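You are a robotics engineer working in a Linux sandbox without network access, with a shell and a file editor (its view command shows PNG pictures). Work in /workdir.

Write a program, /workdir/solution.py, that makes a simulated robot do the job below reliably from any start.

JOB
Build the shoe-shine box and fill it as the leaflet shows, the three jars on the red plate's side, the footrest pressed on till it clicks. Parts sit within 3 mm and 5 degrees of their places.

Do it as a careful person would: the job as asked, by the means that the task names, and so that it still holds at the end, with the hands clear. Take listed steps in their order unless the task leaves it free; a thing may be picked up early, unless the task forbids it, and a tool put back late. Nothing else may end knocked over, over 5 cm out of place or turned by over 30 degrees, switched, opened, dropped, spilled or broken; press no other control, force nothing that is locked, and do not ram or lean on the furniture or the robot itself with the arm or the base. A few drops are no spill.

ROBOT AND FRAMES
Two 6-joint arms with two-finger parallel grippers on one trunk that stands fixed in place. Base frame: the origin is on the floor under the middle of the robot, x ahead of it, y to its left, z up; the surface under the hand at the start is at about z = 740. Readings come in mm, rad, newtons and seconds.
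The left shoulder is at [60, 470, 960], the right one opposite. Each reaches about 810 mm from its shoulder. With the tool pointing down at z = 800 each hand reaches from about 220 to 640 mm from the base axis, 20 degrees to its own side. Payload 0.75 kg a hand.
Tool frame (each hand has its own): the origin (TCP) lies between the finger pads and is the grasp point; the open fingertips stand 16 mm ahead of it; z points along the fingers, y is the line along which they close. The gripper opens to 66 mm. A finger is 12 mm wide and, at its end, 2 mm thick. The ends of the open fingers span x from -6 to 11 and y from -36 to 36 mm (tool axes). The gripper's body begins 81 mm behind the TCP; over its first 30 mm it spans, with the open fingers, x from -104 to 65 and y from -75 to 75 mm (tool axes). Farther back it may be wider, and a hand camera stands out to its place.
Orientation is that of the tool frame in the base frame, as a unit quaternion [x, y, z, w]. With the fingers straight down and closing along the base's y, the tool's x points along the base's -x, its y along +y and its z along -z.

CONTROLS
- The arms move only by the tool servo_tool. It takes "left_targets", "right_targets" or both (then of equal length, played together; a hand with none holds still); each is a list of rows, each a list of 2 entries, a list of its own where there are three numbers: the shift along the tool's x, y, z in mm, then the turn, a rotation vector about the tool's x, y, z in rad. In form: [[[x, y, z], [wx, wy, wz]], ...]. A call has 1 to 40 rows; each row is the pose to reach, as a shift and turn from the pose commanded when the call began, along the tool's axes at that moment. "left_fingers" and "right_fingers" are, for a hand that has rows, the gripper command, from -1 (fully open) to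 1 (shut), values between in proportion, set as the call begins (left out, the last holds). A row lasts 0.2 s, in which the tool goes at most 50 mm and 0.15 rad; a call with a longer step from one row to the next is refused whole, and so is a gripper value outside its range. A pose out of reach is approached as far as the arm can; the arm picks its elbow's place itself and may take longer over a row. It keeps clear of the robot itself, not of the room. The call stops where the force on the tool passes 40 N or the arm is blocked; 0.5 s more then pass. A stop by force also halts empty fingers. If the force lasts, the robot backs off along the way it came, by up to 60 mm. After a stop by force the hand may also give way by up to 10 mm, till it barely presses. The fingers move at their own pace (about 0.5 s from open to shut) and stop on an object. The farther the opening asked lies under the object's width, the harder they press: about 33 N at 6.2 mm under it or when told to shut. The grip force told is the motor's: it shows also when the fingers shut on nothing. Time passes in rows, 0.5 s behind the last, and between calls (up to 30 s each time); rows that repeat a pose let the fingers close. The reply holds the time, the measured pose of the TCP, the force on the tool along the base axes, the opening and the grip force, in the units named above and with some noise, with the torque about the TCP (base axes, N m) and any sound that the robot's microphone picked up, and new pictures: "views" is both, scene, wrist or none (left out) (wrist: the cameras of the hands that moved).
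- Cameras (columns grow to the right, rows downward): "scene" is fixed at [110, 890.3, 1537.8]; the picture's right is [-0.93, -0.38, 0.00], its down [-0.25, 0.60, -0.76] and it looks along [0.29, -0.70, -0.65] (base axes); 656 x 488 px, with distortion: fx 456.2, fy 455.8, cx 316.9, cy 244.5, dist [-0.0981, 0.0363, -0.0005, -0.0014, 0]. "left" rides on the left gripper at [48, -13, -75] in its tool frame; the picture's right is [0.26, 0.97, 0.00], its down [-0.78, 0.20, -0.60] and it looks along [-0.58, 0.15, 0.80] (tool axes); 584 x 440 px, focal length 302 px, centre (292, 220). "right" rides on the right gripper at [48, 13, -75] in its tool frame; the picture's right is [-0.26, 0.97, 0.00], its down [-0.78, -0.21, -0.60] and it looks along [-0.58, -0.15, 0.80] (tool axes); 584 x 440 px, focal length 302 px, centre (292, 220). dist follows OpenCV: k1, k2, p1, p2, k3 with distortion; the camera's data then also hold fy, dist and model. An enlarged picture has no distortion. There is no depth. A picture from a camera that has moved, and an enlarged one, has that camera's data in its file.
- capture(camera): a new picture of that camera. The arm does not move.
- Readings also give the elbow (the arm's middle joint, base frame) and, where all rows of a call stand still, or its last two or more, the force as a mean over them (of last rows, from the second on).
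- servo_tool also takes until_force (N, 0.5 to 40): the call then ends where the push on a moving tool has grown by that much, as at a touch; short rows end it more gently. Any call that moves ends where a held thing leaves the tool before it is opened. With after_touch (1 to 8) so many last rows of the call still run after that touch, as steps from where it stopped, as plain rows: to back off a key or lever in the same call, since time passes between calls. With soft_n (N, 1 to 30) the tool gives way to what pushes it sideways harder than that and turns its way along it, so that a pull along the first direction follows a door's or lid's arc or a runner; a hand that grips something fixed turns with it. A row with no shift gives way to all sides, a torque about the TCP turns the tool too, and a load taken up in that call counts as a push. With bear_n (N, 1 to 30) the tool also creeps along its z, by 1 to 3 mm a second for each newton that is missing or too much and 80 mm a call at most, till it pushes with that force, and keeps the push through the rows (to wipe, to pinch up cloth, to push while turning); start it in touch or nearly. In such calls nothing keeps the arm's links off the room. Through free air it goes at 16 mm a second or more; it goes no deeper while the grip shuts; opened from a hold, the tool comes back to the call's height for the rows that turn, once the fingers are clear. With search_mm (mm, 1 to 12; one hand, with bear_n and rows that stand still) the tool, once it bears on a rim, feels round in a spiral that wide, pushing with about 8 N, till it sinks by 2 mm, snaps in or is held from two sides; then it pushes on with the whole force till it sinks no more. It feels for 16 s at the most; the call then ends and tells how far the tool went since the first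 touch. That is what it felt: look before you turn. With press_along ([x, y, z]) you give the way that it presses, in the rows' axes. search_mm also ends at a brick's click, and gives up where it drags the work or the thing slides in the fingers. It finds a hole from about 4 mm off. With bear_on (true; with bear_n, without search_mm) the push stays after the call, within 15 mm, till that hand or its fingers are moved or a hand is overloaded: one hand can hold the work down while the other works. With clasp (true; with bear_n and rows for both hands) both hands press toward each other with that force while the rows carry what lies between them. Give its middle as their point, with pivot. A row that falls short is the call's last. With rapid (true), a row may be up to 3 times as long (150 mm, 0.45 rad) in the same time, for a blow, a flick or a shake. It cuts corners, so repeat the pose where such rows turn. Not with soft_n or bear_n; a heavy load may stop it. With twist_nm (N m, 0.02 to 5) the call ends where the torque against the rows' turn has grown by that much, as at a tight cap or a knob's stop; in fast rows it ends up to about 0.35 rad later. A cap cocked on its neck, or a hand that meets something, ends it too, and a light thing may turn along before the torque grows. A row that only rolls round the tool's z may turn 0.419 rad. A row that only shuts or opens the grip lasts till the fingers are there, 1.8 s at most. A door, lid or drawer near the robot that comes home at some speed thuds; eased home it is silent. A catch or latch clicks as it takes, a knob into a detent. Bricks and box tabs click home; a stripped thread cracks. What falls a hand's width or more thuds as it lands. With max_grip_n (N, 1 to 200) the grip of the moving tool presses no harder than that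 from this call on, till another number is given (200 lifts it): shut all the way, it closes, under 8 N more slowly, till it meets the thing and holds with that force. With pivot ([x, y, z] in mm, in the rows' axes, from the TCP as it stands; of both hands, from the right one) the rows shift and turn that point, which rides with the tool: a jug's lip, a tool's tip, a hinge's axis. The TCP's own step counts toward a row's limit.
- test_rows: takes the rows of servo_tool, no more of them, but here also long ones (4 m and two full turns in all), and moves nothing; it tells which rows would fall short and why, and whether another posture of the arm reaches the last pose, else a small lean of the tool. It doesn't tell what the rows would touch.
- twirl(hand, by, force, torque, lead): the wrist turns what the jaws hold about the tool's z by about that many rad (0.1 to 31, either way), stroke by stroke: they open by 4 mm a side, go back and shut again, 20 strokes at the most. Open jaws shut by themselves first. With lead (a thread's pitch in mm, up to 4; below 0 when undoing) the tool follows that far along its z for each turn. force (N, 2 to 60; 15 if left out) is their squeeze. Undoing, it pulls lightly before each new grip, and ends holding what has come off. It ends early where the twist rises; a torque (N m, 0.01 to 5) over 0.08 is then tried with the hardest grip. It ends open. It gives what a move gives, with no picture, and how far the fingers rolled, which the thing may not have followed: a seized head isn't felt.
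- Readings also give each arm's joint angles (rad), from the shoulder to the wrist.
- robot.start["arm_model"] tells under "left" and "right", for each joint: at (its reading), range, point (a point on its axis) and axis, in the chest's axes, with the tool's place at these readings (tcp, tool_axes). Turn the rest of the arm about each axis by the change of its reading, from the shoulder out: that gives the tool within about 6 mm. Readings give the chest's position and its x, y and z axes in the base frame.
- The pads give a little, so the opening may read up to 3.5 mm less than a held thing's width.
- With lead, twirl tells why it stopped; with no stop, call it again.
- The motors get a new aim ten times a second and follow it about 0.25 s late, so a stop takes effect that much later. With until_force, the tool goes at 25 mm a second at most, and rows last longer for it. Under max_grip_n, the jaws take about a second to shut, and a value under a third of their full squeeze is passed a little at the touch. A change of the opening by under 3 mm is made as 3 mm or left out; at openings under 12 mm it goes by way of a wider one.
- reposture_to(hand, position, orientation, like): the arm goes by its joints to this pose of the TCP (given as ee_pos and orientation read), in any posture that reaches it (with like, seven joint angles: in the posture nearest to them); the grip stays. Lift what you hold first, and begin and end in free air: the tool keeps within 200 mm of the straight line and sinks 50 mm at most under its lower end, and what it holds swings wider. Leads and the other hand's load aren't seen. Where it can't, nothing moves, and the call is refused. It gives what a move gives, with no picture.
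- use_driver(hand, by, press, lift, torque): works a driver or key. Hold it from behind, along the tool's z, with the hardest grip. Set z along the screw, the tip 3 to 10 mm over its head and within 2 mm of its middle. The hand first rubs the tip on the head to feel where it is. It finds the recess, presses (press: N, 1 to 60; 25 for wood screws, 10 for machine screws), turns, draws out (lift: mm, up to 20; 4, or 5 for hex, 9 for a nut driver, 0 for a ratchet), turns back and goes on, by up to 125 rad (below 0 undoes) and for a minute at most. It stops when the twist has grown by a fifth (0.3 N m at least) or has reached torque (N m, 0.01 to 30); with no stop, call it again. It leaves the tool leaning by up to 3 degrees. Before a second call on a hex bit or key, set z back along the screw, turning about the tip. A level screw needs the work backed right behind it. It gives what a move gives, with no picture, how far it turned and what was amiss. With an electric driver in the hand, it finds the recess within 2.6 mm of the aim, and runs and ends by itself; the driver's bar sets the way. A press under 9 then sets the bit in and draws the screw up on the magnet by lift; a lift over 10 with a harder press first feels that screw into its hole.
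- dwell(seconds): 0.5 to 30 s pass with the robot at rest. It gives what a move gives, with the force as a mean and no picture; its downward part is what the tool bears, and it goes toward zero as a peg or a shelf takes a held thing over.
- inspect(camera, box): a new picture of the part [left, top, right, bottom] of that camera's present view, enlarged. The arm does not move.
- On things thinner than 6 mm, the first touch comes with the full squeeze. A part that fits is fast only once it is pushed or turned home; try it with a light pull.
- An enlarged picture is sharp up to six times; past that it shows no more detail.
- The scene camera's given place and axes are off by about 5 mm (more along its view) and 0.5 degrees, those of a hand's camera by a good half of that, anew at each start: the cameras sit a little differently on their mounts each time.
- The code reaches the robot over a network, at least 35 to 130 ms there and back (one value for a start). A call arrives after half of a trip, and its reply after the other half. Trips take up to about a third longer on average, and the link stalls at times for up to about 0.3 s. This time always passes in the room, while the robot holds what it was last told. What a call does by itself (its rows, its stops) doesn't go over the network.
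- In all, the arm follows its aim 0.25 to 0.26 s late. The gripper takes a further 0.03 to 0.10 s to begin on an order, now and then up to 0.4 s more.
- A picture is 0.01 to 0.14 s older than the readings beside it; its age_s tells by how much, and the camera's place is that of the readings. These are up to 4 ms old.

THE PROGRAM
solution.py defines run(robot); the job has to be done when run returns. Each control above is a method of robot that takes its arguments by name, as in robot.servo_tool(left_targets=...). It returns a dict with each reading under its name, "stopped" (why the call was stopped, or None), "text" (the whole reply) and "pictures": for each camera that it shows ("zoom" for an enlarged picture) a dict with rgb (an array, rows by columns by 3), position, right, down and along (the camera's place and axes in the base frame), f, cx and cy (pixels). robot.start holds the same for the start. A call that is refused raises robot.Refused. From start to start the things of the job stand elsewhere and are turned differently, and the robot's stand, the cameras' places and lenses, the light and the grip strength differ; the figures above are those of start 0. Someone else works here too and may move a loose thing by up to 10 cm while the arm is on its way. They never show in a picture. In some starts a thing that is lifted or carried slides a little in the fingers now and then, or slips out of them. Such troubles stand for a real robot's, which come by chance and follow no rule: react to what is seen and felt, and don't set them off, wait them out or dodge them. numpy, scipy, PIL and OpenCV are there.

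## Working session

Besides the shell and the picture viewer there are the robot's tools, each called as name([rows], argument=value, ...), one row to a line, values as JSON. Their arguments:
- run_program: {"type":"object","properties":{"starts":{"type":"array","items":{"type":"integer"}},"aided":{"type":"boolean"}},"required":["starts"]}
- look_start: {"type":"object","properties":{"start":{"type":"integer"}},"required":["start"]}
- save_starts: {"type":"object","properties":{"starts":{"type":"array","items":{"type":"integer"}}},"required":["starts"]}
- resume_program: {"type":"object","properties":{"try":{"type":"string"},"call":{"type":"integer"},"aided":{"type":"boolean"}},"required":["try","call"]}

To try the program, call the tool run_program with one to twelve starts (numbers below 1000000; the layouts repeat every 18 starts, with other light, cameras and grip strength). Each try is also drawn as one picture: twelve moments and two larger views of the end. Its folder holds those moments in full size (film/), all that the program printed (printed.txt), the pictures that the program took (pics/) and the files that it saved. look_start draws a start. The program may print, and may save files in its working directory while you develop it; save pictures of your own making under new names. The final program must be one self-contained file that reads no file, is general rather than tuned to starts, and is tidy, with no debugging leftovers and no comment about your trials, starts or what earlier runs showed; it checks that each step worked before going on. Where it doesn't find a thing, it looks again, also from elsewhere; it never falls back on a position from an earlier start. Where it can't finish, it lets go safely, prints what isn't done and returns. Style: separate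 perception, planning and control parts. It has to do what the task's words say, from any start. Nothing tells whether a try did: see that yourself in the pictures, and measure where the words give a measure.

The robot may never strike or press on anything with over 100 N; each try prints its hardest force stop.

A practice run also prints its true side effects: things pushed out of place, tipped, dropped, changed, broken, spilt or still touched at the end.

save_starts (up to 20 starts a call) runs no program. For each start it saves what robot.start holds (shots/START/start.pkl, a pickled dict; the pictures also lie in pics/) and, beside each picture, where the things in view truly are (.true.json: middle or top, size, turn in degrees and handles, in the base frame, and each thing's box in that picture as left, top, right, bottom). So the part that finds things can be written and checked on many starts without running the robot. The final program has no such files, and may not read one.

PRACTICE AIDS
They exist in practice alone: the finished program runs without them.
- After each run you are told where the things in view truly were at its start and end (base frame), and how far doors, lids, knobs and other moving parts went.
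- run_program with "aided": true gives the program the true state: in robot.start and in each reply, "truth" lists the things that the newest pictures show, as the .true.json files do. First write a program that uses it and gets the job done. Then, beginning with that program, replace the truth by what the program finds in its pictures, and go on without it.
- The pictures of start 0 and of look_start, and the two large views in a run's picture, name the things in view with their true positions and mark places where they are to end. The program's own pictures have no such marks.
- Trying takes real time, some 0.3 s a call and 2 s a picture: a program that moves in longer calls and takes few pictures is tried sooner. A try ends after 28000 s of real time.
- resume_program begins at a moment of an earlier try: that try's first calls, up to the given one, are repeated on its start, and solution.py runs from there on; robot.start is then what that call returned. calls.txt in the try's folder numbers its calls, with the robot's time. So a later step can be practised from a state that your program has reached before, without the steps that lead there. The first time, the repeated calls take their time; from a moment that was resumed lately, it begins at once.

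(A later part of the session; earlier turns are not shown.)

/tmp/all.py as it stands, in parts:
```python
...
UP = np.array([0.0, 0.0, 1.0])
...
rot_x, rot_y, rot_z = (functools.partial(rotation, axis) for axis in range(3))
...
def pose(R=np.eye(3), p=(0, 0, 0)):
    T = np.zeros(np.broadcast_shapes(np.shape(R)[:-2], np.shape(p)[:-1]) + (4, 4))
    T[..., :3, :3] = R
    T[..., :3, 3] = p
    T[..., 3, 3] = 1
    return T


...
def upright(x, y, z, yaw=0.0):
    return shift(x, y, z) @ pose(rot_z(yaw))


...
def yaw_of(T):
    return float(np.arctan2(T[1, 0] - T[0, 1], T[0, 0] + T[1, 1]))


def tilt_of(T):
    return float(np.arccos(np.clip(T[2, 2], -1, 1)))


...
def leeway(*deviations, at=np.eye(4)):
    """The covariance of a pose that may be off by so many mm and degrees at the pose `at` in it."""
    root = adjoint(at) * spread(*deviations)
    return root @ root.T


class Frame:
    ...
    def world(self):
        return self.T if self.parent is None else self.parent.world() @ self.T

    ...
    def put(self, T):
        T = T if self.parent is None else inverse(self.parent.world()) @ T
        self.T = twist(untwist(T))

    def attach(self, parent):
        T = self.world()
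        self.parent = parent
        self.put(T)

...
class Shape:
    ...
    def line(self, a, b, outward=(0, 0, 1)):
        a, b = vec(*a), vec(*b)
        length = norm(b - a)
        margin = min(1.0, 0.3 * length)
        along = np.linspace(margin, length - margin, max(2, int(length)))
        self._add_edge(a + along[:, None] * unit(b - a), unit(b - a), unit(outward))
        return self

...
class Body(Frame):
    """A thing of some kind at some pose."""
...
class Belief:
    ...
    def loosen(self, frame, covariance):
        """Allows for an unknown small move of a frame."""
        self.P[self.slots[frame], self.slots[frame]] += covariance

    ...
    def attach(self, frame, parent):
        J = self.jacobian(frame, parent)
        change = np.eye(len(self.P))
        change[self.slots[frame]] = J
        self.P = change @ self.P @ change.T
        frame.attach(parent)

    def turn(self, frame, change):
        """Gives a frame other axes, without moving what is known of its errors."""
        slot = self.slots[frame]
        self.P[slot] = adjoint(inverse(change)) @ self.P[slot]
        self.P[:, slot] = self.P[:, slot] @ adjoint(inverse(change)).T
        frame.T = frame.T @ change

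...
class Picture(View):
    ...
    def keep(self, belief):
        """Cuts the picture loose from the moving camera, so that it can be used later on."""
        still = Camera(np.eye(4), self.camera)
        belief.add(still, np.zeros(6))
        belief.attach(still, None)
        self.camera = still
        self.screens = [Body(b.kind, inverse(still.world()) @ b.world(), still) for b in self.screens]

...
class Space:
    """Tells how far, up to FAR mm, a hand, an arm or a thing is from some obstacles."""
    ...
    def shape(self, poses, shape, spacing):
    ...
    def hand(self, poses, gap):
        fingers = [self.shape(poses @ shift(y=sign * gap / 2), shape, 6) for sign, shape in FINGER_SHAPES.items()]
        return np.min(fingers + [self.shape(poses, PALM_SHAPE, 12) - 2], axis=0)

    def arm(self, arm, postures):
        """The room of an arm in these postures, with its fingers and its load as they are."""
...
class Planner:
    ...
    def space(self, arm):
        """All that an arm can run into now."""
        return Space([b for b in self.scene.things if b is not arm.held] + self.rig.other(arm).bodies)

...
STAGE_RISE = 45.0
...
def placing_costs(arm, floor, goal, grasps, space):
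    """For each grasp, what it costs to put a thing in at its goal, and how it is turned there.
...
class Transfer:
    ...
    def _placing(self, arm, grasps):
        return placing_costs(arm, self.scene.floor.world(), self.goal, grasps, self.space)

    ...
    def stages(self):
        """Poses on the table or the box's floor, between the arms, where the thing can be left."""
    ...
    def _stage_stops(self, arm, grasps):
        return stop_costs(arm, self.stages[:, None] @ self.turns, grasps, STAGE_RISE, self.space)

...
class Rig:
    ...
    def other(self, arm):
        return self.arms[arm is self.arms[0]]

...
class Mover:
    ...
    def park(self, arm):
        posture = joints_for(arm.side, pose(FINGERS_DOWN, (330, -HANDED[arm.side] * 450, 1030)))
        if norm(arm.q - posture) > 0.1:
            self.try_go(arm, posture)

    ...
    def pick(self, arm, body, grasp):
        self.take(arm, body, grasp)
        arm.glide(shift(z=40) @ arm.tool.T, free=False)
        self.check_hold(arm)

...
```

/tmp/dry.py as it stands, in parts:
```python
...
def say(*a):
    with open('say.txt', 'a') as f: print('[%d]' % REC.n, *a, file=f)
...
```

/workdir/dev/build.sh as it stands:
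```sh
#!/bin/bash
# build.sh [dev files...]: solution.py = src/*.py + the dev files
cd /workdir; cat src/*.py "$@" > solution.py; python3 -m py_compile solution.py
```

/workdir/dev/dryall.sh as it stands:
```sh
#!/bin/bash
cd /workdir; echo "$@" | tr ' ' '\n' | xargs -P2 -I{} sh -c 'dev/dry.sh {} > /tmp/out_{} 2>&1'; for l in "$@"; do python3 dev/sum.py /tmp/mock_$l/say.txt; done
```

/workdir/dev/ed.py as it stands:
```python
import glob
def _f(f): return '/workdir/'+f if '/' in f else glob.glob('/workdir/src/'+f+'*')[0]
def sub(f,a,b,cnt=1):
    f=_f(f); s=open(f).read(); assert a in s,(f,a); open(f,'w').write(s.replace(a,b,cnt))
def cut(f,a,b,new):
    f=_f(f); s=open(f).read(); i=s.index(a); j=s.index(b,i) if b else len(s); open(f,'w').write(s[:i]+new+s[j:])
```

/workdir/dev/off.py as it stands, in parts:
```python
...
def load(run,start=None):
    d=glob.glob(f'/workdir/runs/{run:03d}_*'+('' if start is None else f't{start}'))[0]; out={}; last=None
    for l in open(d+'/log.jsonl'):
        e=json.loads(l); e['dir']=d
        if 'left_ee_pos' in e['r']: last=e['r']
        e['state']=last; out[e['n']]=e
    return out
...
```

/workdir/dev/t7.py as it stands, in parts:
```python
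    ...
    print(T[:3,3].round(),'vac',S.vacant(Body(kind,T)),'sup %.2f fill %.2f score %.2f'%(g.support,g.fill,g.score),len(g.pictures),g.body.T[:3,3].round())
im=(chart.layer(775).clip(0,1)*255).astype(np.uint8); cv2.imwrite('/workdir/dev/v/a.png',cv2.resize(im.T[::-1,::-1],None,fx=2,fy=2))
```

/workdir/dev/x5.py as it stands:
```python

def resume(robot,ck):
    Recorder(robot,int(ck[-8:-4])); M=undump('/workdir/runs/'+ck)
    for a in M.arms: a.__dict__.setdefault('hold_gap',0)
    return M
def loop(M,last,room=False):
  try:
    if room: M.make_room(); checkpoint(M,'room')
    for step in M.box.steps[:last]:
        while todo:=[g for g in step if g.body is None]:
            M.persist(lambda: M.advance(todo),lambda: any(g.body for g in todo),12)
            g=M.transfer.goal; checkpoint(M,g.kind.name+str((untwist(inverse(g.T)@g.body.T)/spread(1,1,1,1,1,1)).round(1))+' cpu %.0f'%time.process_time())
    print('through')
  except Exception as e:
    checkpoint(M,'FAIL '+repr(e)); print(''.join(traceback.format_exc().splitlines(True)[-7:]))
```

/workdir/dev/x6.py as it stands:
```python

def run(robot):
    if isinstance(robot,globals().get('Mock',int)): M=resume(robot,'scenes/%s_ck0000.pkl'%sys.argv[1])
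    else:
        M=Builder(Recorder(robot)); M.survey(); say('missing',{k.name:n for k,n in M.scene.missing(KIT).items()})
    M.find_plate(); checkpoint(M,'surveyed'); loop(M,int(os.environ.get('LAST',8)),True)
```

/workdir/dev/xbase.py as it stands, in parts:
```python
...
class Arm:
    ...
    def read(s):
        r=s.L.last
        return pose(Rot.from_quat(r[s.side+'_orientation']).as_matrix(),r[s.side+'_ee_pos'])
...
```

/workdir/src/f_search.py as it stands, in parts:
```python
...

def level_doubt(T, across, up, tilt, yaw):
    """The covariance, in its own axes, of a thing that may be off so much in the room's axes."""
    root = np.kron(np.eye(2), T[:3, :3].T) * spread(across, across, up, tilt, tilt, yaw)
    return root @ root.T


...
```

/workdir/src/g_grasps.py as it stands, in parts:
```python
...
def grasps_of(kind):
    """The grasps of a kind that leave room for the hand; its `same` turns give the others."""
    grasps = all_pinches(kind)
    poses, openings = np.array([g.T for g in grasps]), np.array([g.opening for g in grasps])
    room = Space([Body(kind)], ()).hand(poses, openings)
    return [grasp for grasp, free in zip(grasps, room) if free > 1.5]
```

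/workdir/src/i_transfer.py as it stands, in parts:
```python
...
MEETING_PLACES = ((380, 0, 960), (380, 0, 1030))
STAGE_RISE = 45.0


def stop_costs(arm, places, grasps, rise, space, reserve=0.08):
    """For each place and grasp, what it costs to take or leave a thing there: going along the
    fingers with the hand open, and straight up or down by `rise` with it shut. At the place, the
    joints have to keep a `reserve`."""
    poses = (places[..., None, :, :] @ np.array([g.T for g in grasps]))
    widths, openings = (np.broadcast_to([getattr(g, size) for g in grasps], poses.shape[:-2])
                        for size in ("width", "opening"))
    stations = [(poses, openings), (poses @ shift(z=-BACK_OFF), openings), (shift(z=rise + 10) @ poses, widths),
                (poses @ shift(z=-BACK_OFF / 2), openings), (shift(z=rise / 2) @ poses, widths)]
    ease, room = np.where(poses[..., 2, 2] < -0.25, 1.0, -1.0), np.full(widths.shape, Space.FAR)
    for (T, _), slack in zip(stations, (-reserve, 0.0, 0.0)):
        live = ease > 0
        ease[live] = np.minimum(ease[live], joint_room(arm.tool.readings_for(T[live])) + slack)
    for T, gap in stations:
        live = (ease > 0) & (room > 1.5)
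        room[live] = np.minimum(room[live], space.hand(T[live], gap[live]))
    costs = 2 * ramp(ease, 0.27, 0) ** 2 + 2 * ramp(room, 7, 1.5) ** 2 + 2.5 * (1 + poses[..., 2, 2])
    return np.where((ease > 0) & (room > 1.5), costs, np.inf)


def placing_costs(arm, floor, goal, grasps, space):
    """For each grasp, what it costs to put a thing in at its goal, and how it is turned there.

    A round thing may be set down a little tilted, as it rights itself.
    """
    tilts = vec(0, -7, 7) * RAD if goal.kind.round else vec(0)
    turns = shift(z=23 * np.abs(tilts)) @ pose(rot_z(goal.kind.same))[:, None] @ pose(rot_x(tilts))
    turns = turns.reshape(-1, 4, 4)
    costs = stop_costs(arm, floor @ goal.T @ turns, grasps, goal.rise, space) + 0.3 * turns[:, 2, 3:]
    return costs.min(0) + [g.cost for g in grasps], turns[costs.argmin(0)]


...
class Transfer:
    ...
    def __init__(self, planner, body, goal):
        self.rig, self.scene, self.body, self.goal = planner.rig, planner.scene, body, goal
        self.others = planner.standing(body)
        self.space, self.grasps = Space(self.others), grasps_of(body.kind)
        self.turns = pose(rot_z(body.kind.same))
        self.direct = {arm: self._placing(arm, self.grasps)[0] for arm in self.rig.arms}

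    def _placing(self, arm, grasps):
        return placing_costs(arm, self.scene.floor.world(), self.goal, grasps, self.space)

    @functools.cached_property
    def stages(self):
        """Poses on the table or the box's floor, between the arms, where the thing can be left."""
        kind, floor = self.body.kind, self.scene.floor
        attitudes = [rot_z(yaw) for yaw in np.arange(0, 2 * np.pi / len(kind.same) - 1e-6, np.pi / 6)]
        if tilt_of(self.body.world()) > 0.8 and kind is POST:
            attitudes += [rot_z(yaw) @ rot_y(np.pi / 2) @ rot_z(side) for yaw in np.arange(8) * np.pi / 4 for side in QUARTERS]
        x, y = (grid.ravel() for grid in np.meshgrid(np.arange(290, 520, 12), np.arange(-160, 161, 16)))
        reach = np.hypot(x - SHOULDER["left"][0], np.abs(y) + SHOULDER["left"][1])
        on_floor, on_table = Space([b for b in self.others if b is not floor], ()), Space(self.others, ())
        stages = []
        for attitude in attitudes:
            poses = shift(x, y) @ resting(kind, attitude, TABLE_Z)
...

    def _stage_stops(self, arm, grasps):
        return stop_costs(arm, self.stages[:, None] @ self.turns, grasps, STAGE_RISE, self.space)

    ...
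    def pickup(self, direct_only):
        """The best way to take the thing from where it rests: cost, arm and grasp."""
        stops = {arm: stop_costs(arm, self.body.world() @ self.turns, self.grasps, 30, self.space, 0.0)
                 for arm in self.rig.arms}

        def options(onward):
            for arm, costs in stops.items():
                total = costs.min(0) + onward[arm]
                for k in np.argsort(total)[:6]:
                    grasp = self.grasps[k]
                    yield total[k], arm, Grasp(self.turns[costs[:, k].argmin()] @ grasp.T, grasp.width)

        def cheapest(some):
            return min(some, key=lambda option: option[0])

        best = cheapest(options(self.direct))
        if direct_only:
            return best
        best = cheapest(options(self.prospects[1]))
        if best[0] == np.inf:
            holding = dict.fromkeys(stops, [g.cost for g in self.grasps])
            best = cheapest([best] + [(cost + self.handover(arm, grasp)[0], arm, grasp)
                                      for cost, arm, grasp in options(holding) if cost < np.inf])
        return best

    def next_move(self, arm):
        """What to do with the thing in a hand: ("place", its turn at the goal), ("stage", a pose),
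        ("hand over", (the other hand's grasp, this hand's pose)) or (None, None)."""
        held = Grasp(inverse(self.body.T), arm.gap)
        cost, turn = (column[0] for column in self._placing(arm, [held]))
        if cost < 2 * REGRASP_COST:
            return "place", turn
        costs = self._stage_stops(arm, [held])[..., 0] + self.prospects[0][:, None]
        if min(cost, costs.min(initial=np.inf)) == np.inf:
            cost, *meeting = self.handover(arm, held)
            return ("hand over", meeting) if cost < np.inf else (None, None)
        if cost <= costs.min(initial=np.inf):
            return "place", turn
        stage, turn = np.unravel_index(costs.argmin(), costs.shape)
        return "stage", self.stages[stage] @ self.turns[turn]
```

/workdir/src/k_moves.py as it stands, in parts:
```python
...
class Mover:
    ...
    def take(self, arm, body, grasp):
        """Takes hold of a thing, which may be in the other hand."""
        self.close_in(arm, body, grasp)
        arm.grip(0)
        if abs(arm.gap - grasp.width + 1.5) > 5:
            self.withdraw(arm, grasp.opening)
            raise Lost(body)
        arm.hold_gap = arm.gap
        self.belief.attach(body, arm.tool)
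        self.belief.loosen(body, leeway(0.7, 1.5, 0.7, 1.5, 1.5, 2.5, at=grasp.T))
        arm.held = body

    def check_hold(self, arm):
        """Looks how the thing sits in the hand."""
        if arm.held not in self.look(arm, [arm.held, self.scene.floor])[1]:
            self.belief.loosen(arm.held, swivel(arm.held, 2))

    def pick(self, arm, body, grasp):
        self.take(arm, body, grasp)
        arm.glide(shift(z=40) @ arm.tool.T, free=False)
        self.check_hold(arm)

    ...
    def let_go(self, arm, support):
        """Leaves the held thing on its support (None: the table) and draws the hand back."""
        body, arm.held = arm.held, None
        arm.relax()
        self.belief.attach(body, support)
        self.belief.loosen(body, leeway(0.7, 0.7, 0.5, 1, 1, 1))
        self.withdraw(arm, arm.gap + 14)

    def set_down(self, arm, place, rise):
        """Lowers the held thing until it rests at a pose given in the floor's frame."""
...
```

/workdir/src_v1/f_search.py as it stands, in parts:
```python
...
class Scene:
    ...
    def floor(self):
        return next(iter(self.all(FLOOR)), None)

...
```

```bash
cd /workdir; python3 - <<'E' || exit
exec(open('/workdir/dev/ed.py').read())
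sub('g_','''    poses, openings = np.array([g.T for g in grasps]), np.array([g.opening for g in grasps])
    room = Space([Body(kind)], ()).hand(poses, openings)
    return [grasp for grasp, free in zip(grasps, room) if free > 1.5]
''','''    poses, space = np.array([g.T for g in grasps]), Space([Body(kind)], ())
    opened, shut = (space.hand(poses, np.array([getattr(g, size) for g in grasps])) for size in ("opening", "width"))
    return list(itertools.compress(grasps, (opened > 1.5) & (shut > -1.4)))
''')
sub('i_','''def stop_costs(arm, places, grasps, rise, space, reserve=0.08):''','''AHEAD, AT_HAND, PICKING = (0.08, 1.5), (0.03, 0.0), (0.0, 1.5)


def stop_costs(arm, places, grasps, rise, space, margins=AHEAD):''')
sub('i_','''STAGE_RISE = 45.0


AHEAD''','''STAGE_RISE = 45.0
AHEAD''')
sub('i_''',''' At the place, the
    joints have to keep a `reserve`."""
''',''' The `margins` are
    the least room that the joints (at the place) and the hand have to keep."""
    reserve, least = margins
''')
sub('i_','live = (ease > 0) & (room > 1.5)','live = (ease > 0) & (room > least)')
sub('i_','np.where((ease > 0) & (room > 1.5), costs','np.where((ease > 0) & (room > least), costs')
sub('i_','def placing_costs(arm, floor, goal, grasps, space):','def placing_costs(arm, floor, goal, grasps, space, margins=AHEAD):')
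sub('i_','goal.rise, space) + 0.3','goal.rise, space, margins) + 0.3')
sub('i_','''    def _placing(self, arm, grasps):
        return placing_costs(arm, self.scene.floor.world(), self.goal, grasps, self.space)''','''    def _placing(self, arm, grasps, margins=AHEAD):
        return placing_costs(arm, self.scene.floor.world(), self.goal, grasps, self.space, margins)''')
sub('i_','''    def _stage_stops(self, arm, grasps):
        return stop_costs(arm, self.stages[:, None] @ self.turns, grasps, STAGE_RISE, self.space)''','''    def _stage_stops(self, arm, grasps, margins=AHEAD):
        return stop_costs(arm, self.stages[:, None] @ self.turns, grasps, STAGE_RISE, self.space, margins)''')
sub('i_','30, self.space, 0.0)','30, self.space, PICKING)')
sub('i_','self._placing(arm, [held]))','self._placing(arm, [held], AT_HAND))')
sub('i_','self._stage_stops(arm, [held])[..., 0]','self._stage_stops(arm, [held], AT_HAND)[..., 0]')
sub('i_','''        self.direct = {arm: self._placing(arm, self.grasps)[0] for arm in self.rig.arms}
''','''
    @functools.cached_property
    def direct(self):
        return {arm: self._placing(arm, self.grasps)[0] for arm in self.rig.arms}
''')
sub('k_','''        arm.held = body

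''','''        arm.held = body
        if body.kind.round:
            self.belief.turn(body, pose(rot_z(np.arctan2(-body.T[0, 1], body.T[1, 1]) if 0 else np.arctan2(-body.T[1, 0], body.T[1, 1]))))

''')
sub('k_','''np.arctan2(-body.T[0, 1], body.T[1, 1]) if 0 else ''','')
sub('k_','''    def pick(self, arm, body, grasp):
''','''    def pick(self, arm, body, grasp):
        self.park(self.rig.other(arm))
''')
sub('k_','''        self.belief.attach(body, support)
        self.belief.loosen(body, leeway(0.7, 0.7, 0.5, 1, 1, 1))
''','''        self.belief.attach(body, support)
        if body.kind.round:
            body.put(righted(body))
        self.belief.loosen(body, leeway(0.7, 0.7, 0.5, 1, 1, 1))
''')
sub('f_','''def level_doubt(''','''def righted(body):
    """The pose of a round thing that was let go on its rim and has come to stand."""
    T = body.world()
    return upright(*(T[:3, 3] - UP * body.shape.high[0] * np.sin(tilt_of(T))), yaw_of(T))


def level_doubt(''')
E
dev/build.sh dev/rec.py dev/x5.py dev/x6.py; time LAST=9 timeout 570 dev/dryall.sh 7 8 9 2; tail -5 /tmp/out_2
```

```text
mock_7  move [0. 0.] 0 cp:R cp:R cp:R+S cp:L cp:R+S cp:L lp:L lp:L+S lp:R sp:L sp:L+S sp:R d:L d:L hb:L r:R r:L bj:R bj:R wj:R b:R b:R c:R f:R 109s [780]
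mock_8  move [0. 0.] 0 cp:R cp:R cp:R cp:R+S cp:L lp:L lp:L+S lp:R sp:L sp:L+S sp:R d:L d:L+S d:R hb:L r:L r:R bj:R bj:R wj:R b:R b:R c:R f:R 107s [775]
mock_9  move [0. 0.] 0 cp:R cp:R cp:R+S cp:L cp:R+S cp:L lp:L lp:L+S lp:L sp:L sp:L d:L d:L hb:L r:L r:L bj:R bj:R+S bj:L wj:R b:R+S b:L b:R+S b:L c:R f:R 149s [825]
mock_2  move [0. 0.] 0 cp:R cp:R cp:R+S cp:L cp:R+S cp:L lp:L lp:L+S lp:L sp:L sp:L+S sp:R d:L d:L hb:L r:L r:L bj:R bj:R+S bj:L wj:R b:R+S b:L b:R+S b:L c:R f:R 151s [850]
[845]    at [-0.1 -0.1 -0.  -0.1 -0.1 -0. ]
[846] footrest [-0.1 -0.1 -0.  -0.1 -0.1 -0. ] [0. 0. 0.] hand [ 24.1   0.1  46.7   0.  135.   -0. ]
[850] left True 0.2 mm 0.0 deg
[850] CHECKPOINT footrest[-0. -0. -0.  0. -0.  0.] cpu 151 t=1144

real	4m21.585s
user	8m34.580s
sys	0m1.402s
```

```bash
cd /workdir; sed -i "s/'LAST',8/'LAST',9/" dev/x6.py; dev/build.sh dev/rec.py dev/x5.py dev/x6.py
```

```text
(no output)
```

run_program(starts=[25,26,27,20,23,21])

```text
start 25: the program ran to its end; ended at 2484 s after 1379 calls; force stops 0; side effects: none; picture: runs/026_start25/film.png
truly, at the start (base frame, mm): box floor middle [438.0, -13.0, 750.0], turned -92.0 degrees; long green panel middle [402.0, 384.0, 769.0], turned 4.0 degrees; short green panel middle [408.0, 305.0, 769.0], turned 4.0 degrees; slotted divider middle [413.0, 225.0, 769.0], turned 4.0 degrees; brown rail middle [289.0, 130.0, 746.0], turned 1.0 degrees; long green panel middle [405.0, 345.0, 769.0], turned 4.0 degrees; short green panel middle [411.0, 265.0, 769.0], turned 4.0 degrees; slotted divider middle [416.0, 185.0, 769.0], turned 4.0 degrees; brown rail middle [298.0, -92.0, 746.0], turned 1.0 degrees; handle board middle [399.0, 424.0, 813.0], turned 4.0 degrees; corner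 post middle [581.0, -137.0, 775.0], turned -3.0 degrees; corner post middle [505.0, -209.0, 775.0], turned 68.0 degrees; corner post middle [736.0, -369.0, 775.0], turned -42.0 degrees; corner post middle [547.0, -366.0, 775.0], turned 136.0 degrees; black cream jar middle [475.0, -397.0, 771.0], turned -131.0 degrees; brown cream jar middle [478.0, -294.0, 771.0], turned 36.0 degrees
truly, at the end (base frame, mm): box floor middle [438.0, -13.0, 750.0], turned -92.0 degrees; long green panel middle [517.0, -16.0, 783.0], turned 88.0 degrees; short green panel middle [443.0, 112.0, 783.0], turned 178.0 degrees; slotted divider middle [437.0, -54.0, 783.0], turned -2.0 degrees; brown rail middle [442.0, 112.0, 812.0], turned -93.0 degrees; long green panel middle [360.0, -11.0, 783.0], turned -92.0 degrees; short green panel middle [434.0, -139.0, 783.0], turned -2.0 degrees; slotted divider middle [439.0, 26.0, 783.0], turned 178.0 degrees; brown rail middle [434.0, -138.0, 812.0], turned 88.0 degrees; handle board middle [438.0, -14.0, 828.0], turned -92.0 degrees; corner post middle [365.0, 115.0, 783.0], turned -92.0 degrees; corner post middle [356.0, -135.0, 783.0], turned -2.0 degrees; corner post middle [521.0, 109.0, 783.0], turned 178.0 degrees; corner post middle [512.0, -141.0, 783.0], turned 88.0 degrees; black cream jar middle [404.0, 69.0, 791.0], turned -178.0 degrees; brown cream jar middle [402.0, -9.0, 791.0], turned 155.0 degrees
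Traceback (most recent call last):
  File "solution.py", line 2612, in loop
    M.persist(lambda: M.advance(todo),lambda: any(g.body for g in todo),12)
    ~~~~~~~~~^^^^^^^^^^^^^^^^^^^^^^^^^^^^^^^^^^^^^^^^^^^^^^^^^^^^^^^^^^^^^^
  File "solution.py", line 2540, in persist
    raise Setback("too many tries")
<run_path>.Setback: too many tries

start 26: the program ran to its end; ended at 1472 s after 853 calls; force stops 0; side effects: none; picture: runs/026_start26/film.png
truly, at the start (base frame, mm): box floor middle [437.0, -53.0, 750.0], turned -92.0 degrees; long green panel middle [422.0, 339.0, 769.0], turned 11.0 degrees; short green panel middle [437.0, 261.0, 769.0], turned 11.0 degrees; slotted divider middle [452.0, 182.0, 769.0], turned 11.0 degrees; brown rail middle [284.0, 151.0, 746.0], turned 5.0 degrees; long green panel middle [429.0, 300.0, 769.0], turned 11.0 degrees; short green panel middle [445.0, 222.0, 769.0], turned 11.0 degrees; slotted divider middle [460.0, 143.0, 769.0], turned 11.0 degrees; brown rail middle [289.0, -109.0, 746.0], turned 2.0 degrees; handle board middle [414.0, 379.0, 813.0], turned 11.0 degrees; corner post middle [495.0, -257.0, 775.0], turned 96.0 degrees; corner post middle [683.0, -215.0, 775.0], turned -99.0 degrees; corner post middle [396.0, -363.0, 780.0], turned -87.0 degrees; corner post middle [461.0, -407.0, 775.0], turned 110.0 degrees; black cream jar middle [391.0, -500.0, 771.0], turned 102.0 degrees; brown cream jar middle [692.0, -349.0, 771.0], turned -56.0 degrees
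truly, at the end (base frame, mm): box floor middle [437.0, -53.0, 750.0], turned -92.0 degrees; long green panel middle [516.0, -56.0, 783.0], turned 87.0 degrees; short green panel middle [443.0, 73.0, 783.0], turned 177.0 degrees; slotted divider middle [436.0, -93.0, 783.0], turned 177.0 degrees; brown rail middle [443.0, 72.0, 812.0], turned -93.0 degrees; long green panel middle [360.0, -49.0, 783.0], turned -92.0 degrees; short green panel middle [432.0, -178.0, 783.0], turned -2.0 degrees; slotted divider middle [440.0, -13.0, 783.0], turned -3.0 degrees; brown rail middle [432.0, -178.0, 812.0], turned -92.0 degrees; handle board middle [438.0, -53.0, 828.0], turned 88.0 degrees; corner post middle [365.0, 76.0, 783.0], turned -92.0 degrees; corner post middle [521.0, 69.0, 783.0], turned 178.0 degrees; corner post middle [510.0, -181.0, 783.0], turned 87.0 degrees; corner post middle [355.0, -174.0, 783.0], turned -2.0 degrees; black cream jar middle [391.0, -500.0, 771.0], turned 102.0 degrees; brown cream jar middle [692.0, -349.0, 771.0], turned -56.0 degrees
Traceback (most recent call last):
  File "solution.py", line 2612, in loop
    M.persist(lambda: M.advance(todo),lambda: any(g.body for g in todo),12)
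    ~~~~~~~~~^^^^^^^^^^^^^^^^^^^^^^^^^^^^^^^^^^^^^^^^^^^^^^^^^^^^^^^^^^^^^^
  File "solution.py", line 2540, in persist
    raise Setback("too many tries")
<run_path>.Setback: too many tries

start 27: the program ran to its end; ended at 2620 s after 1389 calls; force stops 0; side effects: none; picture: runs/026_start27/film.png
truly, at the start (base frame, mm): box floor middle [457.0, 85.0, 750.0], turned -95.0 degrees; long green panel middle [444.0, 502.0, 769.0], turned 11.0 degrees; short green panel middle [460.0, 424.0, 769.0], turned 11.0 degrees; slotted divider middle [476.0, 345.0, 769.0], turned 11.0 degrees; brown rail middle [305.0, 263.0, 746.0], turned -2.0 degrees; long green panel middle [452.0, 463.0, 769.0], turned 11.0 degrees; short green panel middle [468.0, 384.0, 769.0], turned 11.0 degrees; slotted divider middle [484.0, 306.0, 769.0], turned 11.0 degrees; brown rail middle [301.0, 0.0, 746.0], turned -7.0 degrees; handle board middle [436.0, 541.0, 813.0], turned 11.0 degrees; corner post middle [660.0, -282.0, 775.0], turned 124.0 degrees; corner post middle [549.0, -221.0, 775.0], turned -11.0 degrees; corner post middle [574.0, -329.0, 775.0], turned -15.0 degrees; corner post middle [473.0, -339.0, 775.0], turned 177.0 degrees; black cream jar middle [365.0, -396.0, 771.0], turned 106.0 degrees; brown cream jar middle [470.0, -166.0, 771.0], turned 155.0 degrees
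truly, at the end (base frame, mm): box floor middle [458.0, 85.0, 750.0], turned -95.0 degrees; long green panel middle [380.0, 92.0, 783.0], turned -95.0 degrees; short green panel middle [446.0, -40.0, 783.0], turned -6.0 degrees; slotted divider middle [454.0, 44.0, 783.0], turned 175.0 degrees; brown rail middle [446.0, -40.0, 812.0], turned 84.0 degrees; long green panel middle [536.0, 77.0, 783.0], turned 85.0 degrees; short green panel middle [470.0, 210.0, 783.0], turned 175.0 degrees; slotted divider middle [462.0, 124.0, 783.0], turned 175.0 degrees; brown rail middle [471.0, 209.0, 812.0], turned 84.0 degrees; handle board middle [458.0, 84.0, 828.0], turned -96.0 degrees; corner post middle [548.0, 202.0, 783.0], turned 175.0 degrees; corner post middle [524.0, -47.0, 783.0], turned 84.0 degrees; corner post middle [369.0, -32.0, 783.0], turned -5.0 degrees; black cream jar middle [428.0, 166.0, 791.0], turned -143.0 degrees; brown cream jar middle [422.0, 91.0, 791.0], turned -137.0 degrees; white cream jar middle [412.0, 12.0, 791.0], turned -125.0 degrees
Traceback (most recent call last):
  File "solution.py", line 2612, in loop
    M.persist(lambda: M.advance(todo),lambda: any(g.body for g in todo),12)
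    ~~~~~~~~~^^^^^^^^^^^^^^^^^^^^^^^^^^^^^^^^^^^^^^^^^^^^^^^^^^^^^^^^^^^^^^
  File "solution.py", line 2540, in persist
    raise Setback("too many tries")
<run_path>.Setback: too many tries

start 20: the program ran to its end; ended at 674 s after 376 calls; force stops 0; side effects: none; picture: runs/026_start20/film.png
truly, at the start (base frame, mm): box floor middle [480.0, 93.0, 750.0], turned -93.0 degrees; long green panel middle [525.0, 489.0, 769.0], turned -15.0 degrees; short green panel middle [505.0, 411.0, 769.0], turned -15.0 degrees; slotted divider middle [484.0, 334.0, 769.0], turned -15.0 degrees; brown rail middle [335.0, 298.0, 746.0], turned 2.0 degrees; long green panel middle [515.0, 450.0, 769.0], turned -15.0 degrees; short green panel middle [494.0, 373.0, 769.0], turned -15.0 degrees; slotted divider middle [474.0, 295.0, 769.0], turned -15.0 degrees; brown rail middle [313.0, 60.0, 746.0], turned 15.0 degrees; handle board middle [535.0, 527.0, 813.0], turned -15.0 degrees; corner post middle [497.0, -364.0, 775.0], turned -169.0 degrees; corner post middle [460.0, -194.0, 775.0], turned 106.0 degrees; corner post middle [644.0, -102.0, 775.0], turned 132.0 degrees; corner post middle [645.0, -204.0, 775.0], turned 106.0 degrees; black cream jar middle [590.0, -337.0, 771.0], turned -139.0 degrees; brown cream jar middle [467.0, -105.0, 771.0], turned 152.0 degrees
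truly, at the end (base frame, mm): box floor middle [481.0, 93.0, 750.0], turned -92.0 degrees; long green panel middle [525.0, 489.0, 769.0], turned -15.0 degrees; short green panel middle [505.0, 411.0, 769.0], turned -15.0 degrees; slotted divider middle [484.0, 334.0, 769.0], turned -15.0 degrees; brown rail middle [335.0, 298.0, 746.0], turned 2.0 degrees; long green panel middle [404.0, 95.0, 783.0], turned -93.0 degrees; short green panel middle [494.0, 373.0, 769.0], turned -15.0 degrees; slotted divider middle [474.0, 295.0, 769.0], turned -15.0 degrees; brown rail middle [313.0, 60.0, 746.0], turned 15.0 degrees; handle board middle [535.0, 527.0, 813.0], turned -15.0 degrees; corner post middle [398.0, -29.0, 783.0], turned -3.0 degrees; corner post middle [554.0, -35.0, 783.0], turned 88.0 degrees; corner post middle [409.0, 221.0, 783.0], turned -92.0 degrees; corner post middle [565.0, 214.0, 783.0], turned 178.0 degrees; black cream jar middle [590.0, -337.0, 771.0], turned -139.0 degrees; brown cream jar middle [467.0, -105.0, 771.0], turned 152.0 degrees
Traceback (most recent call last):
  File "solution.py", line 2612, in loop
    M.persist(lambda: M.advance(todo),lambda: any(g.body for g in todo),12)
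    ~~~~~~~~~^^^^^^^^^^^^^^^^^^^^^^^^^^^^^^^^^^^^^^^^^^^^^^^^^^^^^^^^^^^^^^
  File "solution.py", line 2540, in persist
    raise Setback("too many tries")
<run_path>.Setback: too many tries

start 23: the program ran to its end; ended at 1977 s after 1060 calls; force stops 1, the hardest at 58 N; side effects: none; picture: runs/026_start23/film.png
truly, at the start (base frame, mm): box floor middle [476.0, 136.0, 750.0], turned -87.0 degrees; long green panel middle [486.0, 530.0, 769.0], turned 0.0 degrees; short green panel middle [487.0, 450.0, 769.0], turned 0.0 degrees; slotted divider middle [487.0, 370.0, 769.0], turned 0.0 degrees; brown rail middle [308.0, 358.0, 746.0], turned -19.0 degrees; long green panel middle [486.0, 490.0, 769.0], turned 0.0 degrees; short green panel middle [487.0, 410.0, 769.0], turned 0.0 degrees; slotted divider middle [487.0, 330.0, 769.0], turned 0.0 degrees; brown rail middle [321.0, 97.0, 746.0], turned 9.0 degrees; handle board middle [486.0, 570.0, 813.0], turned 0.0 degrees; corner post middle [571.0, -307.0, 775.0], turned 169.0 degrees; corner post middle [451.0, -234.0, 775.0], turned -87.0 degrees; corner post middle [455.0, -66.0, 775.0], turned -47.0 degrees; corner post middle [590.0, -379.0, 775.0], turned -58.0 degrees; black cream jar middle [771.0, -304.0, 771.0], turned -119.0 degrees; brown cream jar middle [639.0, -145.0, 771.0], turned 168.0 degrees
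truly, at the end (base frame, mm): box floor middle [478.0, 134.0, 750.0], turned -89.0 degrees; long green panel middle [558.0, 138.0, 783.0], turned 91.0 degrees; short green panel middle [479.0, 295.0, 761.0], turned -179.0 degrees; slotted divider middle [479.0, 95.0, 783.0], turned -178.0 degrees; brown rail middle [482.0, 9.0, 812.0], turned -88.0 degrees; long green panel middle [399.0, 133.0, 783.0], turned -88.0 degrees; short green panel middle [481.0, 9.0, 783.0], turned 2.0 degrees; slotted divider middle [476.0, 175.0, 783.0], turned -178.0 degrees; brown rail middle [474.0, 252.0, 812.0], turned 94.0 degrees; handle board middle [477.0, 135.0, 828.0], turned 92.0 degrees; corner post middle [560.0, 11.0, 783.0], turned 91.0 degrees; corner post middle [559.0, 289.0, 773.0], turned -176.0 degrees; corner post middle [398.0, 288.0, 772.0], turned -92.0 degrees; corner post middle [404.0, 7.0, 783.0], turned 1.0 degrees; black cream jar middle [771.0, -304.0, 771.0], turned -119.0 degrees; brown cream jar middle [639.0, -145.0, 771.0], turned 168.0 degrees
Traceback (most recent call last):
  File "solution.py", line 2612, in loop
    M.persist(lambda: M.advance(todo),lambda: any(g.body for g in todo),12)
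    ~~~~~~~~~^^^^^^^^^^^^^^^^^^^^^^^^^^^^^^^^^^^^^^^^^^^^^^^^^^^^^^^^^^^^^^
  File "solution.py", line 2540, in persist
    raise Setback("too many tries")
<run_path>.Setback: too many tries

start 21: the program ran to its end; ended at 2237 s after 1203 calls; force stops 1, the hardest at 40 N; side effects: none; picture: runs/026_start21/film.png
truly, at the start (base frame, mm): box floor middle [459.0, 93.0, 750.0], turned -93.0 degrees; long green panel middle [534.0, 482.0, 769.0], turned -5.0 degrees; short green panel middle [526.0, 403.0, 769.0], turned -5.0 degrees; slotted divider middle [519.0, 323.0, 769.0], turned -5.0 degrees; brown rail middle [291.0, 248.0, 746.0], turned 7.0 degrees; long green panel middle [530.0, 443.0, 769.0], turned -5.0 degrees; short green panel middle [523.0, 363.0, 769.0], turned -5.0 degrees; slotted divider middle [516.0, 283.0, 769.0], turned -5.0 degrees; brown rail middle [279.0, -32.0, 746.0], turned -3.0 degrees; handle board middle [537.0, 522.0, 813.0], turned -5.0 degrees; corner post middle [528.0, -214.0, 775.0], turned 62.0 degrees; corner post middle [732.0, -292.0, 775.0], turned -57.0 degrees; corner post middle [396.0, -400.0, 775.0], turned -3.0 degrees; corner post middle [664.0, -217.0, 775.0], turned -39.0 degrees; black cream jar middle [482.0, -393.0, 771.0], turned 9.0 degrees; brown cream jar middle [530.0, -135.0, 771.0], turned 136.0 degrees
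truly, at the end (base frame, mm): box floor middle [459.0, 94.0, 750.0], turned -93.0 degrees; long green panel middle [538.0, 90.0, 783.0], turned 87.0 degrees; short green panel middle [453.0, -31.0, 783.0], turned -4.0 degrees; slotted divider middle [462.0, 134.0, 783.0], turned 177.0 degrees; brown rail middle [453.0, -31.0, 812.0], turned -93.0 degrees; long green panel middle [382.0, 98.0, 783.0], turned -93.0 degrees; short green panel middle [466.0, 219.0, 783.0], turned 177.0 degrees; slotted divider middle [458.0, 54.0, 783.0], turned -3.0 degrees; brown rail middle [467.0, 218.0, 812.0], turned 87.0 degrees; handle board middle [460.0, 93.0, 828.0], turned 87.0 degrees; corner post middle [531.0, -36.0, 783.0], turned 87.0 degrees; corner post middle [545.0, 214.0, 783.0], turned 177.0 degrees; corner post middle [375.0, -27.0, 783.0], turned -3.0 degrees; corner post middle [389.0, 223.0, 783.0], turned -93.0 degrees; black cream jar middle [427.0, 173.0, 791.0], turned 127.0 degrees; brown cream jar middle [421.0, 98.0, 791.0], turned 178.0 degrees
Traceback (most recent call last):
  File "solution.py", line 2612, in loop
    M.persist(lambda: M.advance(todo),lambda: any(g.body for g in todo),12)
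    ~~~~~~~~~^^^^^^^^^^^^^^^^^^^^^^^^^^^^^^^^^^^^^^^^^^^^^^^^^^^^^^^^^^^^^^
  File "solution.py", line 2540, in persist
    raise Setback("too many tries")
<run_path>.Setback: too many tries
```

```bash
cd /workdir; cat > dev/sum.py <<'E'
# one line per say.txt
import sys,re
for f in sys.argv[1:]:
    out=[]; seen={}; cpu=''
    for l in open(f):
        w=l.split()
        if len(w)<2: continue
        if w[1]=='pick': out.append(' '+''.join(x[0] for x in w[2:w.index('left' if 'left' in w else 'right')])+':'+('L' if 'left' in w else 'R'))
        elif w[1] in('stage','hand'): out.append('+'+w[1][0].upper())
        elif w[1] in('floor','missing') and w[-1] not in('{}',) and '[0. 0.]' not in l: out.append(' '+' '.join(w[2:]))
        elif w[1] in('SETBACK','!','NOTE') or 'FAIL' in l:
            t=' '.join(x for x in w[1:] if x not in('SETBACK','servo_tool','None','the','CHECKPOINT'))[:70]; seen[t]=seen.get(t,0)+1
            if seen[t]<3: out.append(' <'+w[0][1:-1]+' '+t+'>')
        elif 'cpu' in w: cpu=w[w.index('cpu')+1]+'s '+w[0]; out.append('.')
    print(f.split('/')[-2],''.join(out),cpu)
E
python3 dev/sum.py runs/026*/say.txt
```

```text
026_start20  cp:R. cp:R <100 corner post is turned otherwise> cp:R <104 corner post is turned otherwise> cp:R. cp:R+S cp:L. cp:R+S cp:L. lp:L. lp:L <339 long panel is turned otherwise> lp:L <343 long panel is turned otherwise> lp:L lp:L lp:L lp:L lp:L lp:L lp:L lp:L lp:L lp:L <376 FAIL Setback('too many tries') t=674> 84s [336]
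026_start21  cp:R. cp:R. cp:R+S cp:L. cp:R+S cp:L. lp:L. lp:L+S lp:L. sp:L. sp:L. d:L. d:L. hb:L. r:L. r:L. bj:R. bj:R+S bj:L. wj:R. b:R+S <883 ! stopped in row 8 (right hand): held thing left tool; commanded pose > <884 brush is not where it was> b:R <906 brush is not where it was> b:R b:R+S <1005 ! stopped in row 6 (right hand): force on tool passed its limit at 40 > <1015 ! {'right hand out of reach, approached as far as arm can': "row 15 (r> <1018 ! {'right hand out of reach, approached as far as arm can': "row 4 (ro> <1020 ! {'right hand out of reach, approached as far as arm can': "row 3 (ro> <1022 ! {'right hand out of reach, approached as far as arm can': "row 2 (ro> <1024 ! {'right hand out of reach, approached as far as arm can': "row 2 (ro> <1028 bottle does not go down>+S b:L <1049 bottle is not where it was> b:R b:R b:R b:R <1203 FAIL Setback('too many tries') t=2237> 169s [869]
026_start23  cp:R. cp:L. cp:R. cp:R+S cp:L. lp:L. lp:L+S lp:L. sp:L. sp:L. d:L. d:L. hb:L. r:L. r:L <756 ! stopped in row 8 (left hand): force on tool passed its limit at 58 N>. bj:R <790 brown jar is not where it was> bj:R <813 brown jar is not where it was> bj:R bj:R bj:R bj:R bj:R bj:R bj:R bj:R bj:R bj:R <1060 FAIL Setback('too many tries') t=1977> 119s [786]
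026_start25  cp:R. cp:R. cp:R+S cp:L. cp:R+S cp:L. lp:L. lp:L+S lp:R. sp:L. sp:L+S sp:R. d:L. d:L. hb:L. r:R. r:L. bj:R <805 brown jar does not sit right> bj:R. bj:R. wj:R. b:R. b:R <978 bottle does not sit right> b:L <992 ! stopped in row 6 (left hand): held thing left tool; commanded pose i> <993 bottle is not where it was> b:L <1060 bottle does not sit right> b:L <1063 bottle is not where it was> b:L <1117 bottle does not go down>. c:R <1167 can does not sit right> c:R <1202 can does not sit right> c:R c:R. f:R <1282 ! stopped in row 9 (right hand): held thing left tool; commanded pose > <1283 footrest is not where it was> f:R <1314 footrest is not where it was> <1379 there is no way to take footrest> <1379 there is no way to take footrest> <1379 FAIL Setback('too many tries') t=2484> 244s [1270]
026_start26  cp:R. cp:R. cp:R. cp:R+S cp:L. lp:L. lp:L+S lp:R. sp:L. sp:L+S sp:R. d:L. d:L+S d:R. hb:L. r:R. r:L. bj:R <690 brown jar is not where it was> bj:R <704 brown jar is not where it was> bj:R bj:R bj:R bj:R bj:R bj:R bj:R bj:R bj:R bj:R <853 FAIL Setback('too many tries') t=1472> 125s [684]
026_start27  cp:R. cp:R. cp:R+S cp:L. cp:R+S cp:L. lp:L. lp:L+S lp:L. sp:L. sp:L. d:L. d:L. hb:L. r:L. r:L <736 rail is not where it was> r:L. bj:R <795 brown jar is not where it was> bj:R <818 brown jar is not where it was> bj:R bj:R. bj:R+S <921 black jar does not go down>+S <934 black jar does not go down>+S+S+S+S bj:L. wj:R <1095 white jar is not where it was> wj:R. b:R+S b:L. b:R <1242 bottle is not where it was> b:R <1254 bottle is not where it was> b:R b:R b:R b:R b:R b:R b:R b:R b:R b:R <1389 FAIL Setback('too many tries') t=2620> 342s [1237]
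```

```bash
cd /workdir/runs; python3 - <<'E'
import glob,os,json,numpy as np
for d in sorted(glob.glob('026_*')):
    fs=sorted(glob.glob(d+'/p0*.png')+glob.glob(d+'/p1*.png')); t=np.array([os.path.getmtime(f) for f in fs]); print(d,len(fs),(t[-1]-t[0])/60, os.listdir(d+'/pics')[:2] if os.path.isdir(d+'/pics') else '')
E
du -sh /workdir/runs; df -h /workdir | tail -1; ls -la --time-style=full-iso 026_start25/ck*.pkl | awk '{print substr($7,1,8),$9}' | tr '\n' ' ' | sed 's/026_start25\///g'; grep -a "brown jar" 026_start26/see.txt | tail -22 | head -12 | cut -c1-150;  grep -a "long panel" 026_start20/see.txt | tail -4 | cut -c1-150
```

```text
026_start20 128 17.822733982404074 ['366_zoom.png', '184_zoom.png']
026_start21 419 61.808402260144554 ['669_zoom.json', '321_left.json']
026_start23 339 56.483935395876564 ['669_zoom.json', '321_left.json']
026_start25 459 72.66953598658243 ['738_right.png', '106_zoom.png']
026_start26 298 40.87026816209157 ['738_right.png', '147_right.json']
026_start27 485 79.94733625650406 ['1172_right.json', '784_left.json']
4.8G	/workdir/runs
/dev/vda        252G  7.8G   74G  10% /
15:43:37 ck0051.pkl 15:46:36 ck0129.pkl 15:47:50 ck0166.pkl 15:50:49 ck0244.pkl 15:53:52 ck0316.pkl 15:55:56 ck0360.pkl 15:59:22 ck0432.pkl 16:01:24 ck0474.pkl 16:05:12 ck0544.pkl 16:07:45 ck0587.pkl 16:10:21 ck0635.pkl 16:12:55 ck0680.pkl 16:14:02 ck0717.pkl 16:16:32 ck0763.pkl 16:21:32 ck0838.pkl 16:22:59 ck0867.pkl 16:26:59 ck0917.pkl 16:28:37 ck0947.pkl 16:41:39 ck1133.pkl 16:49:11 ck1270.pkl 16:54:09 ck1379.pkl [811] brown jar OK 0.48 n 45 s 0.7 [-0.4  0.9  0.3] [-0.  -0.  -0.3] sd [5.9 5.9 0.8] [0.1 0.1 7.3]
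[811] brown jar OK 0.47 n 43 s 2.3 [ 0.9 -1.2 -1.1] [ 0.1 -0.   0.3] sd [0.6 0.7 0.6] [0.1 0.1 7.3]
[811] brown jar OK 0.49 n 39 s 2.6 [-0.2  0.7  0.4] [-0.  -0.   0.1] sd [0.3 0.3 0.4] [0.1 0.1 7.3]
[811] brown jar OK 0.54 n 39 s 1.0 [ 0.1 -0.2 -0. ] [-0.  -0.  -0.1] sd [0.2 0.2 0.4] [0.1 0.1 7.3]
[814] brown jar OK 0.49/0.55 n 46 s 0.4 [ 0.  -0.2 -0.1] [-0.  -0.  -0.1] sd [0.6 0.6 0.6] [0.1 0.1 7.3]
[816] brown jar NO 0.42/0.47 n 55 s 1.7 [1.4 0.1 0.1] [ 0.1 -0.8  0.1] sd [0.3 0.3 0.4] [0.1 0.1 7.3]
[825] brown jar OK 0.45 n 43 s 0.7 [-0.2 -0.1 -0.3] [-0.1 -0.  -0.1] sd [5.9 5.9 1. ] [0.1 0.1 7.3]
[825] brown jar OK 0.49 n 38 s 0.5 [ 0.4 -0.1  0.1] [ 0.  -0.   0.2] sd [1.  0.9 0.8] [0.1 0.1 7.3]
[825] brown jar OK 0.52 n 38 s 0.5 [0.2 0.1 0.1] [-0. -0.  0.] sd [0.6 0.5 0.6] [0.1 0.1 7.3]
[825] brown jar NO 0.45 n 40 s 0.6 [ 0.1 -0.1 -0.1] [-0.  -0.  -0.1] sd [0.4 0.4 0.5] [0.1 0.1 7.3]
[828] brown jar OK 0.49/0.52 n 46 s 0.9 [0.2 0.3 0. ] [ 0. -0.  0.] sd [0.6 0.5 0.6] [0.1 0.1 7.3]
[830] brown jar NO 0.41/0.48 n 54 s 1.7 [ 1.5 -0.1 -0.1] [ 0.2 -0.8  0.5] sd [0.4 0.3 0.5] [0.1 0.1 7.3]
[369] long panel OK 0.50/0.52 n 132 s 1.2 [-0.1  0.3 -0. ] [0.1 0.  0. ] sd [0.4 0.4 0.4] [0.1 0.1 0.1]
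[372] long panel OK 0.66 n 155 s 0.7 [-0.2 -0.1  0.1] [0. 0. 0.] sd [0.5 0.5 0.4] [0.1 0.1 0.1]
[374] long panel OK 0.59/0.59 n 126 s 0.6 [ 0.1 -0.2 -0.1] [-0. -0.  0.] sd [0.5 0.6 0.6] [0.1 0.1 0.1]
[376] long panel OK 0.51/0.52 n 130 s 0.9 [-0.2 -0.1  0.2] [0. 0. 0.] sd [0.4 0.4 0.4] [0.1 0.1 0.1]
```

```bash
cd /workdir; cat > dev/show.py <<'E'
# show.py scale cols RUN:START:n[r][@x,y,w]...   (pictures with the fitted edges) -> dev/v/a.png ; later args may give n only
import sys,glob,pickle,cv2,numpy as np
k,cols=float(sys.argv[1]),int(sys.argv[2]); ims=[]
for a in sys.argv[3:]:
    if ':' in a:
        run,start,a=a.split(':'); d=glob.glob(f'/workdir/runs/{int(run):03d}_*t{start}')+glob.glob(f'/workdir/runs/{int(run):03d}_*t{start}_*'); d=d[0]; E=[]
        try:
            f=open(d+'/edges.pkl','rb')
            while 1: E.append(pickle.load(f))
        except (EOFError,FileNotFoundError): pass
    a,_,only=a.partition('='); a,_,box=a.partition('@'); n=int(a.rstrip('r'))
    while not glob.glob(f'{d}/p{n:04d}_*.png'): n-=1
    f=glob.glob(f'{d}/p{n:04d}_*.png')[0]; im=cv2.imread(f); o=np.zeros(2); mine=[e for e in E if e[0]==n and only in e[1]]
    if only and mine and not box:
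        p=mine[-1][3][:,:2]; c=(p.min(0)+p.max(0))/2; box='%d,%d,%d'%(*c,max(np.ptp(p,axis=0)*[1.3,1.75])+20)
    if box:
        x,y,w=map(int,box.split(',')); h=w*440//584; o=np.array([x-w//2,y-h//2]); im=cv2.warpAffine(im,np.float32([[1,0,-o[0]],[0,1,-o[1]]]),(w,h))
    s=k*584/im.shape[1]; im=(255*(cv2.resize(im,None,fx=s,fy=s,interpolation=cv2.INTER_AREA if s<1 else cv2.INTER_CUBIC)/255.)**.65).astype(np.uint8)
    for m,name,ok,e,fit in mine if not a.endswith('r') else []:
        for (u,v,tx,ty),w in zip(e,fit):
            p,q=[tuple((((np.array([u,v])-o+g*1.5/s*np.array([tx,ty])+.5)*s-.5)*16).round().astype(int)) for g in(-1,1)]
            cv2.line(im,p,q,((0,255,255) if ok else (255,255,0)) if w>.3 else (255,0,255),1,cv2.LINE_8,4)
    cv2.putText(im,d.split('start')[-1]+' '+f.split('/')[-1][1:-4],(3,14),0,.5,(255,255,255)); ims.append(im)
h=max(i.shape[0] for i in ims); w=max(i.shape[1] for i in ims); W=np.zeros((h*((len(ims)+cols-1)//cols),w*cols,3),np.uint8)
for j,i in enumerate(ims): W[h*(j//cols):h*(j//cols)+i.shape[0],w*(j%cols):w*(j%cols)+i.shape[1]]=i
cv2.imwrite('/workdir/dev/v/a.png',W)
E
python3 dev/show.py 0.7 4 26:26:814=jar 816=jar 26:27:795=jar 1095=jar 1242=bottle 26:21:906=brush 1049=bottle 26:25:805=jar 978=bottle 1167=can 1314=foot 26:23:790=jar
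```

```text
(no output)
```

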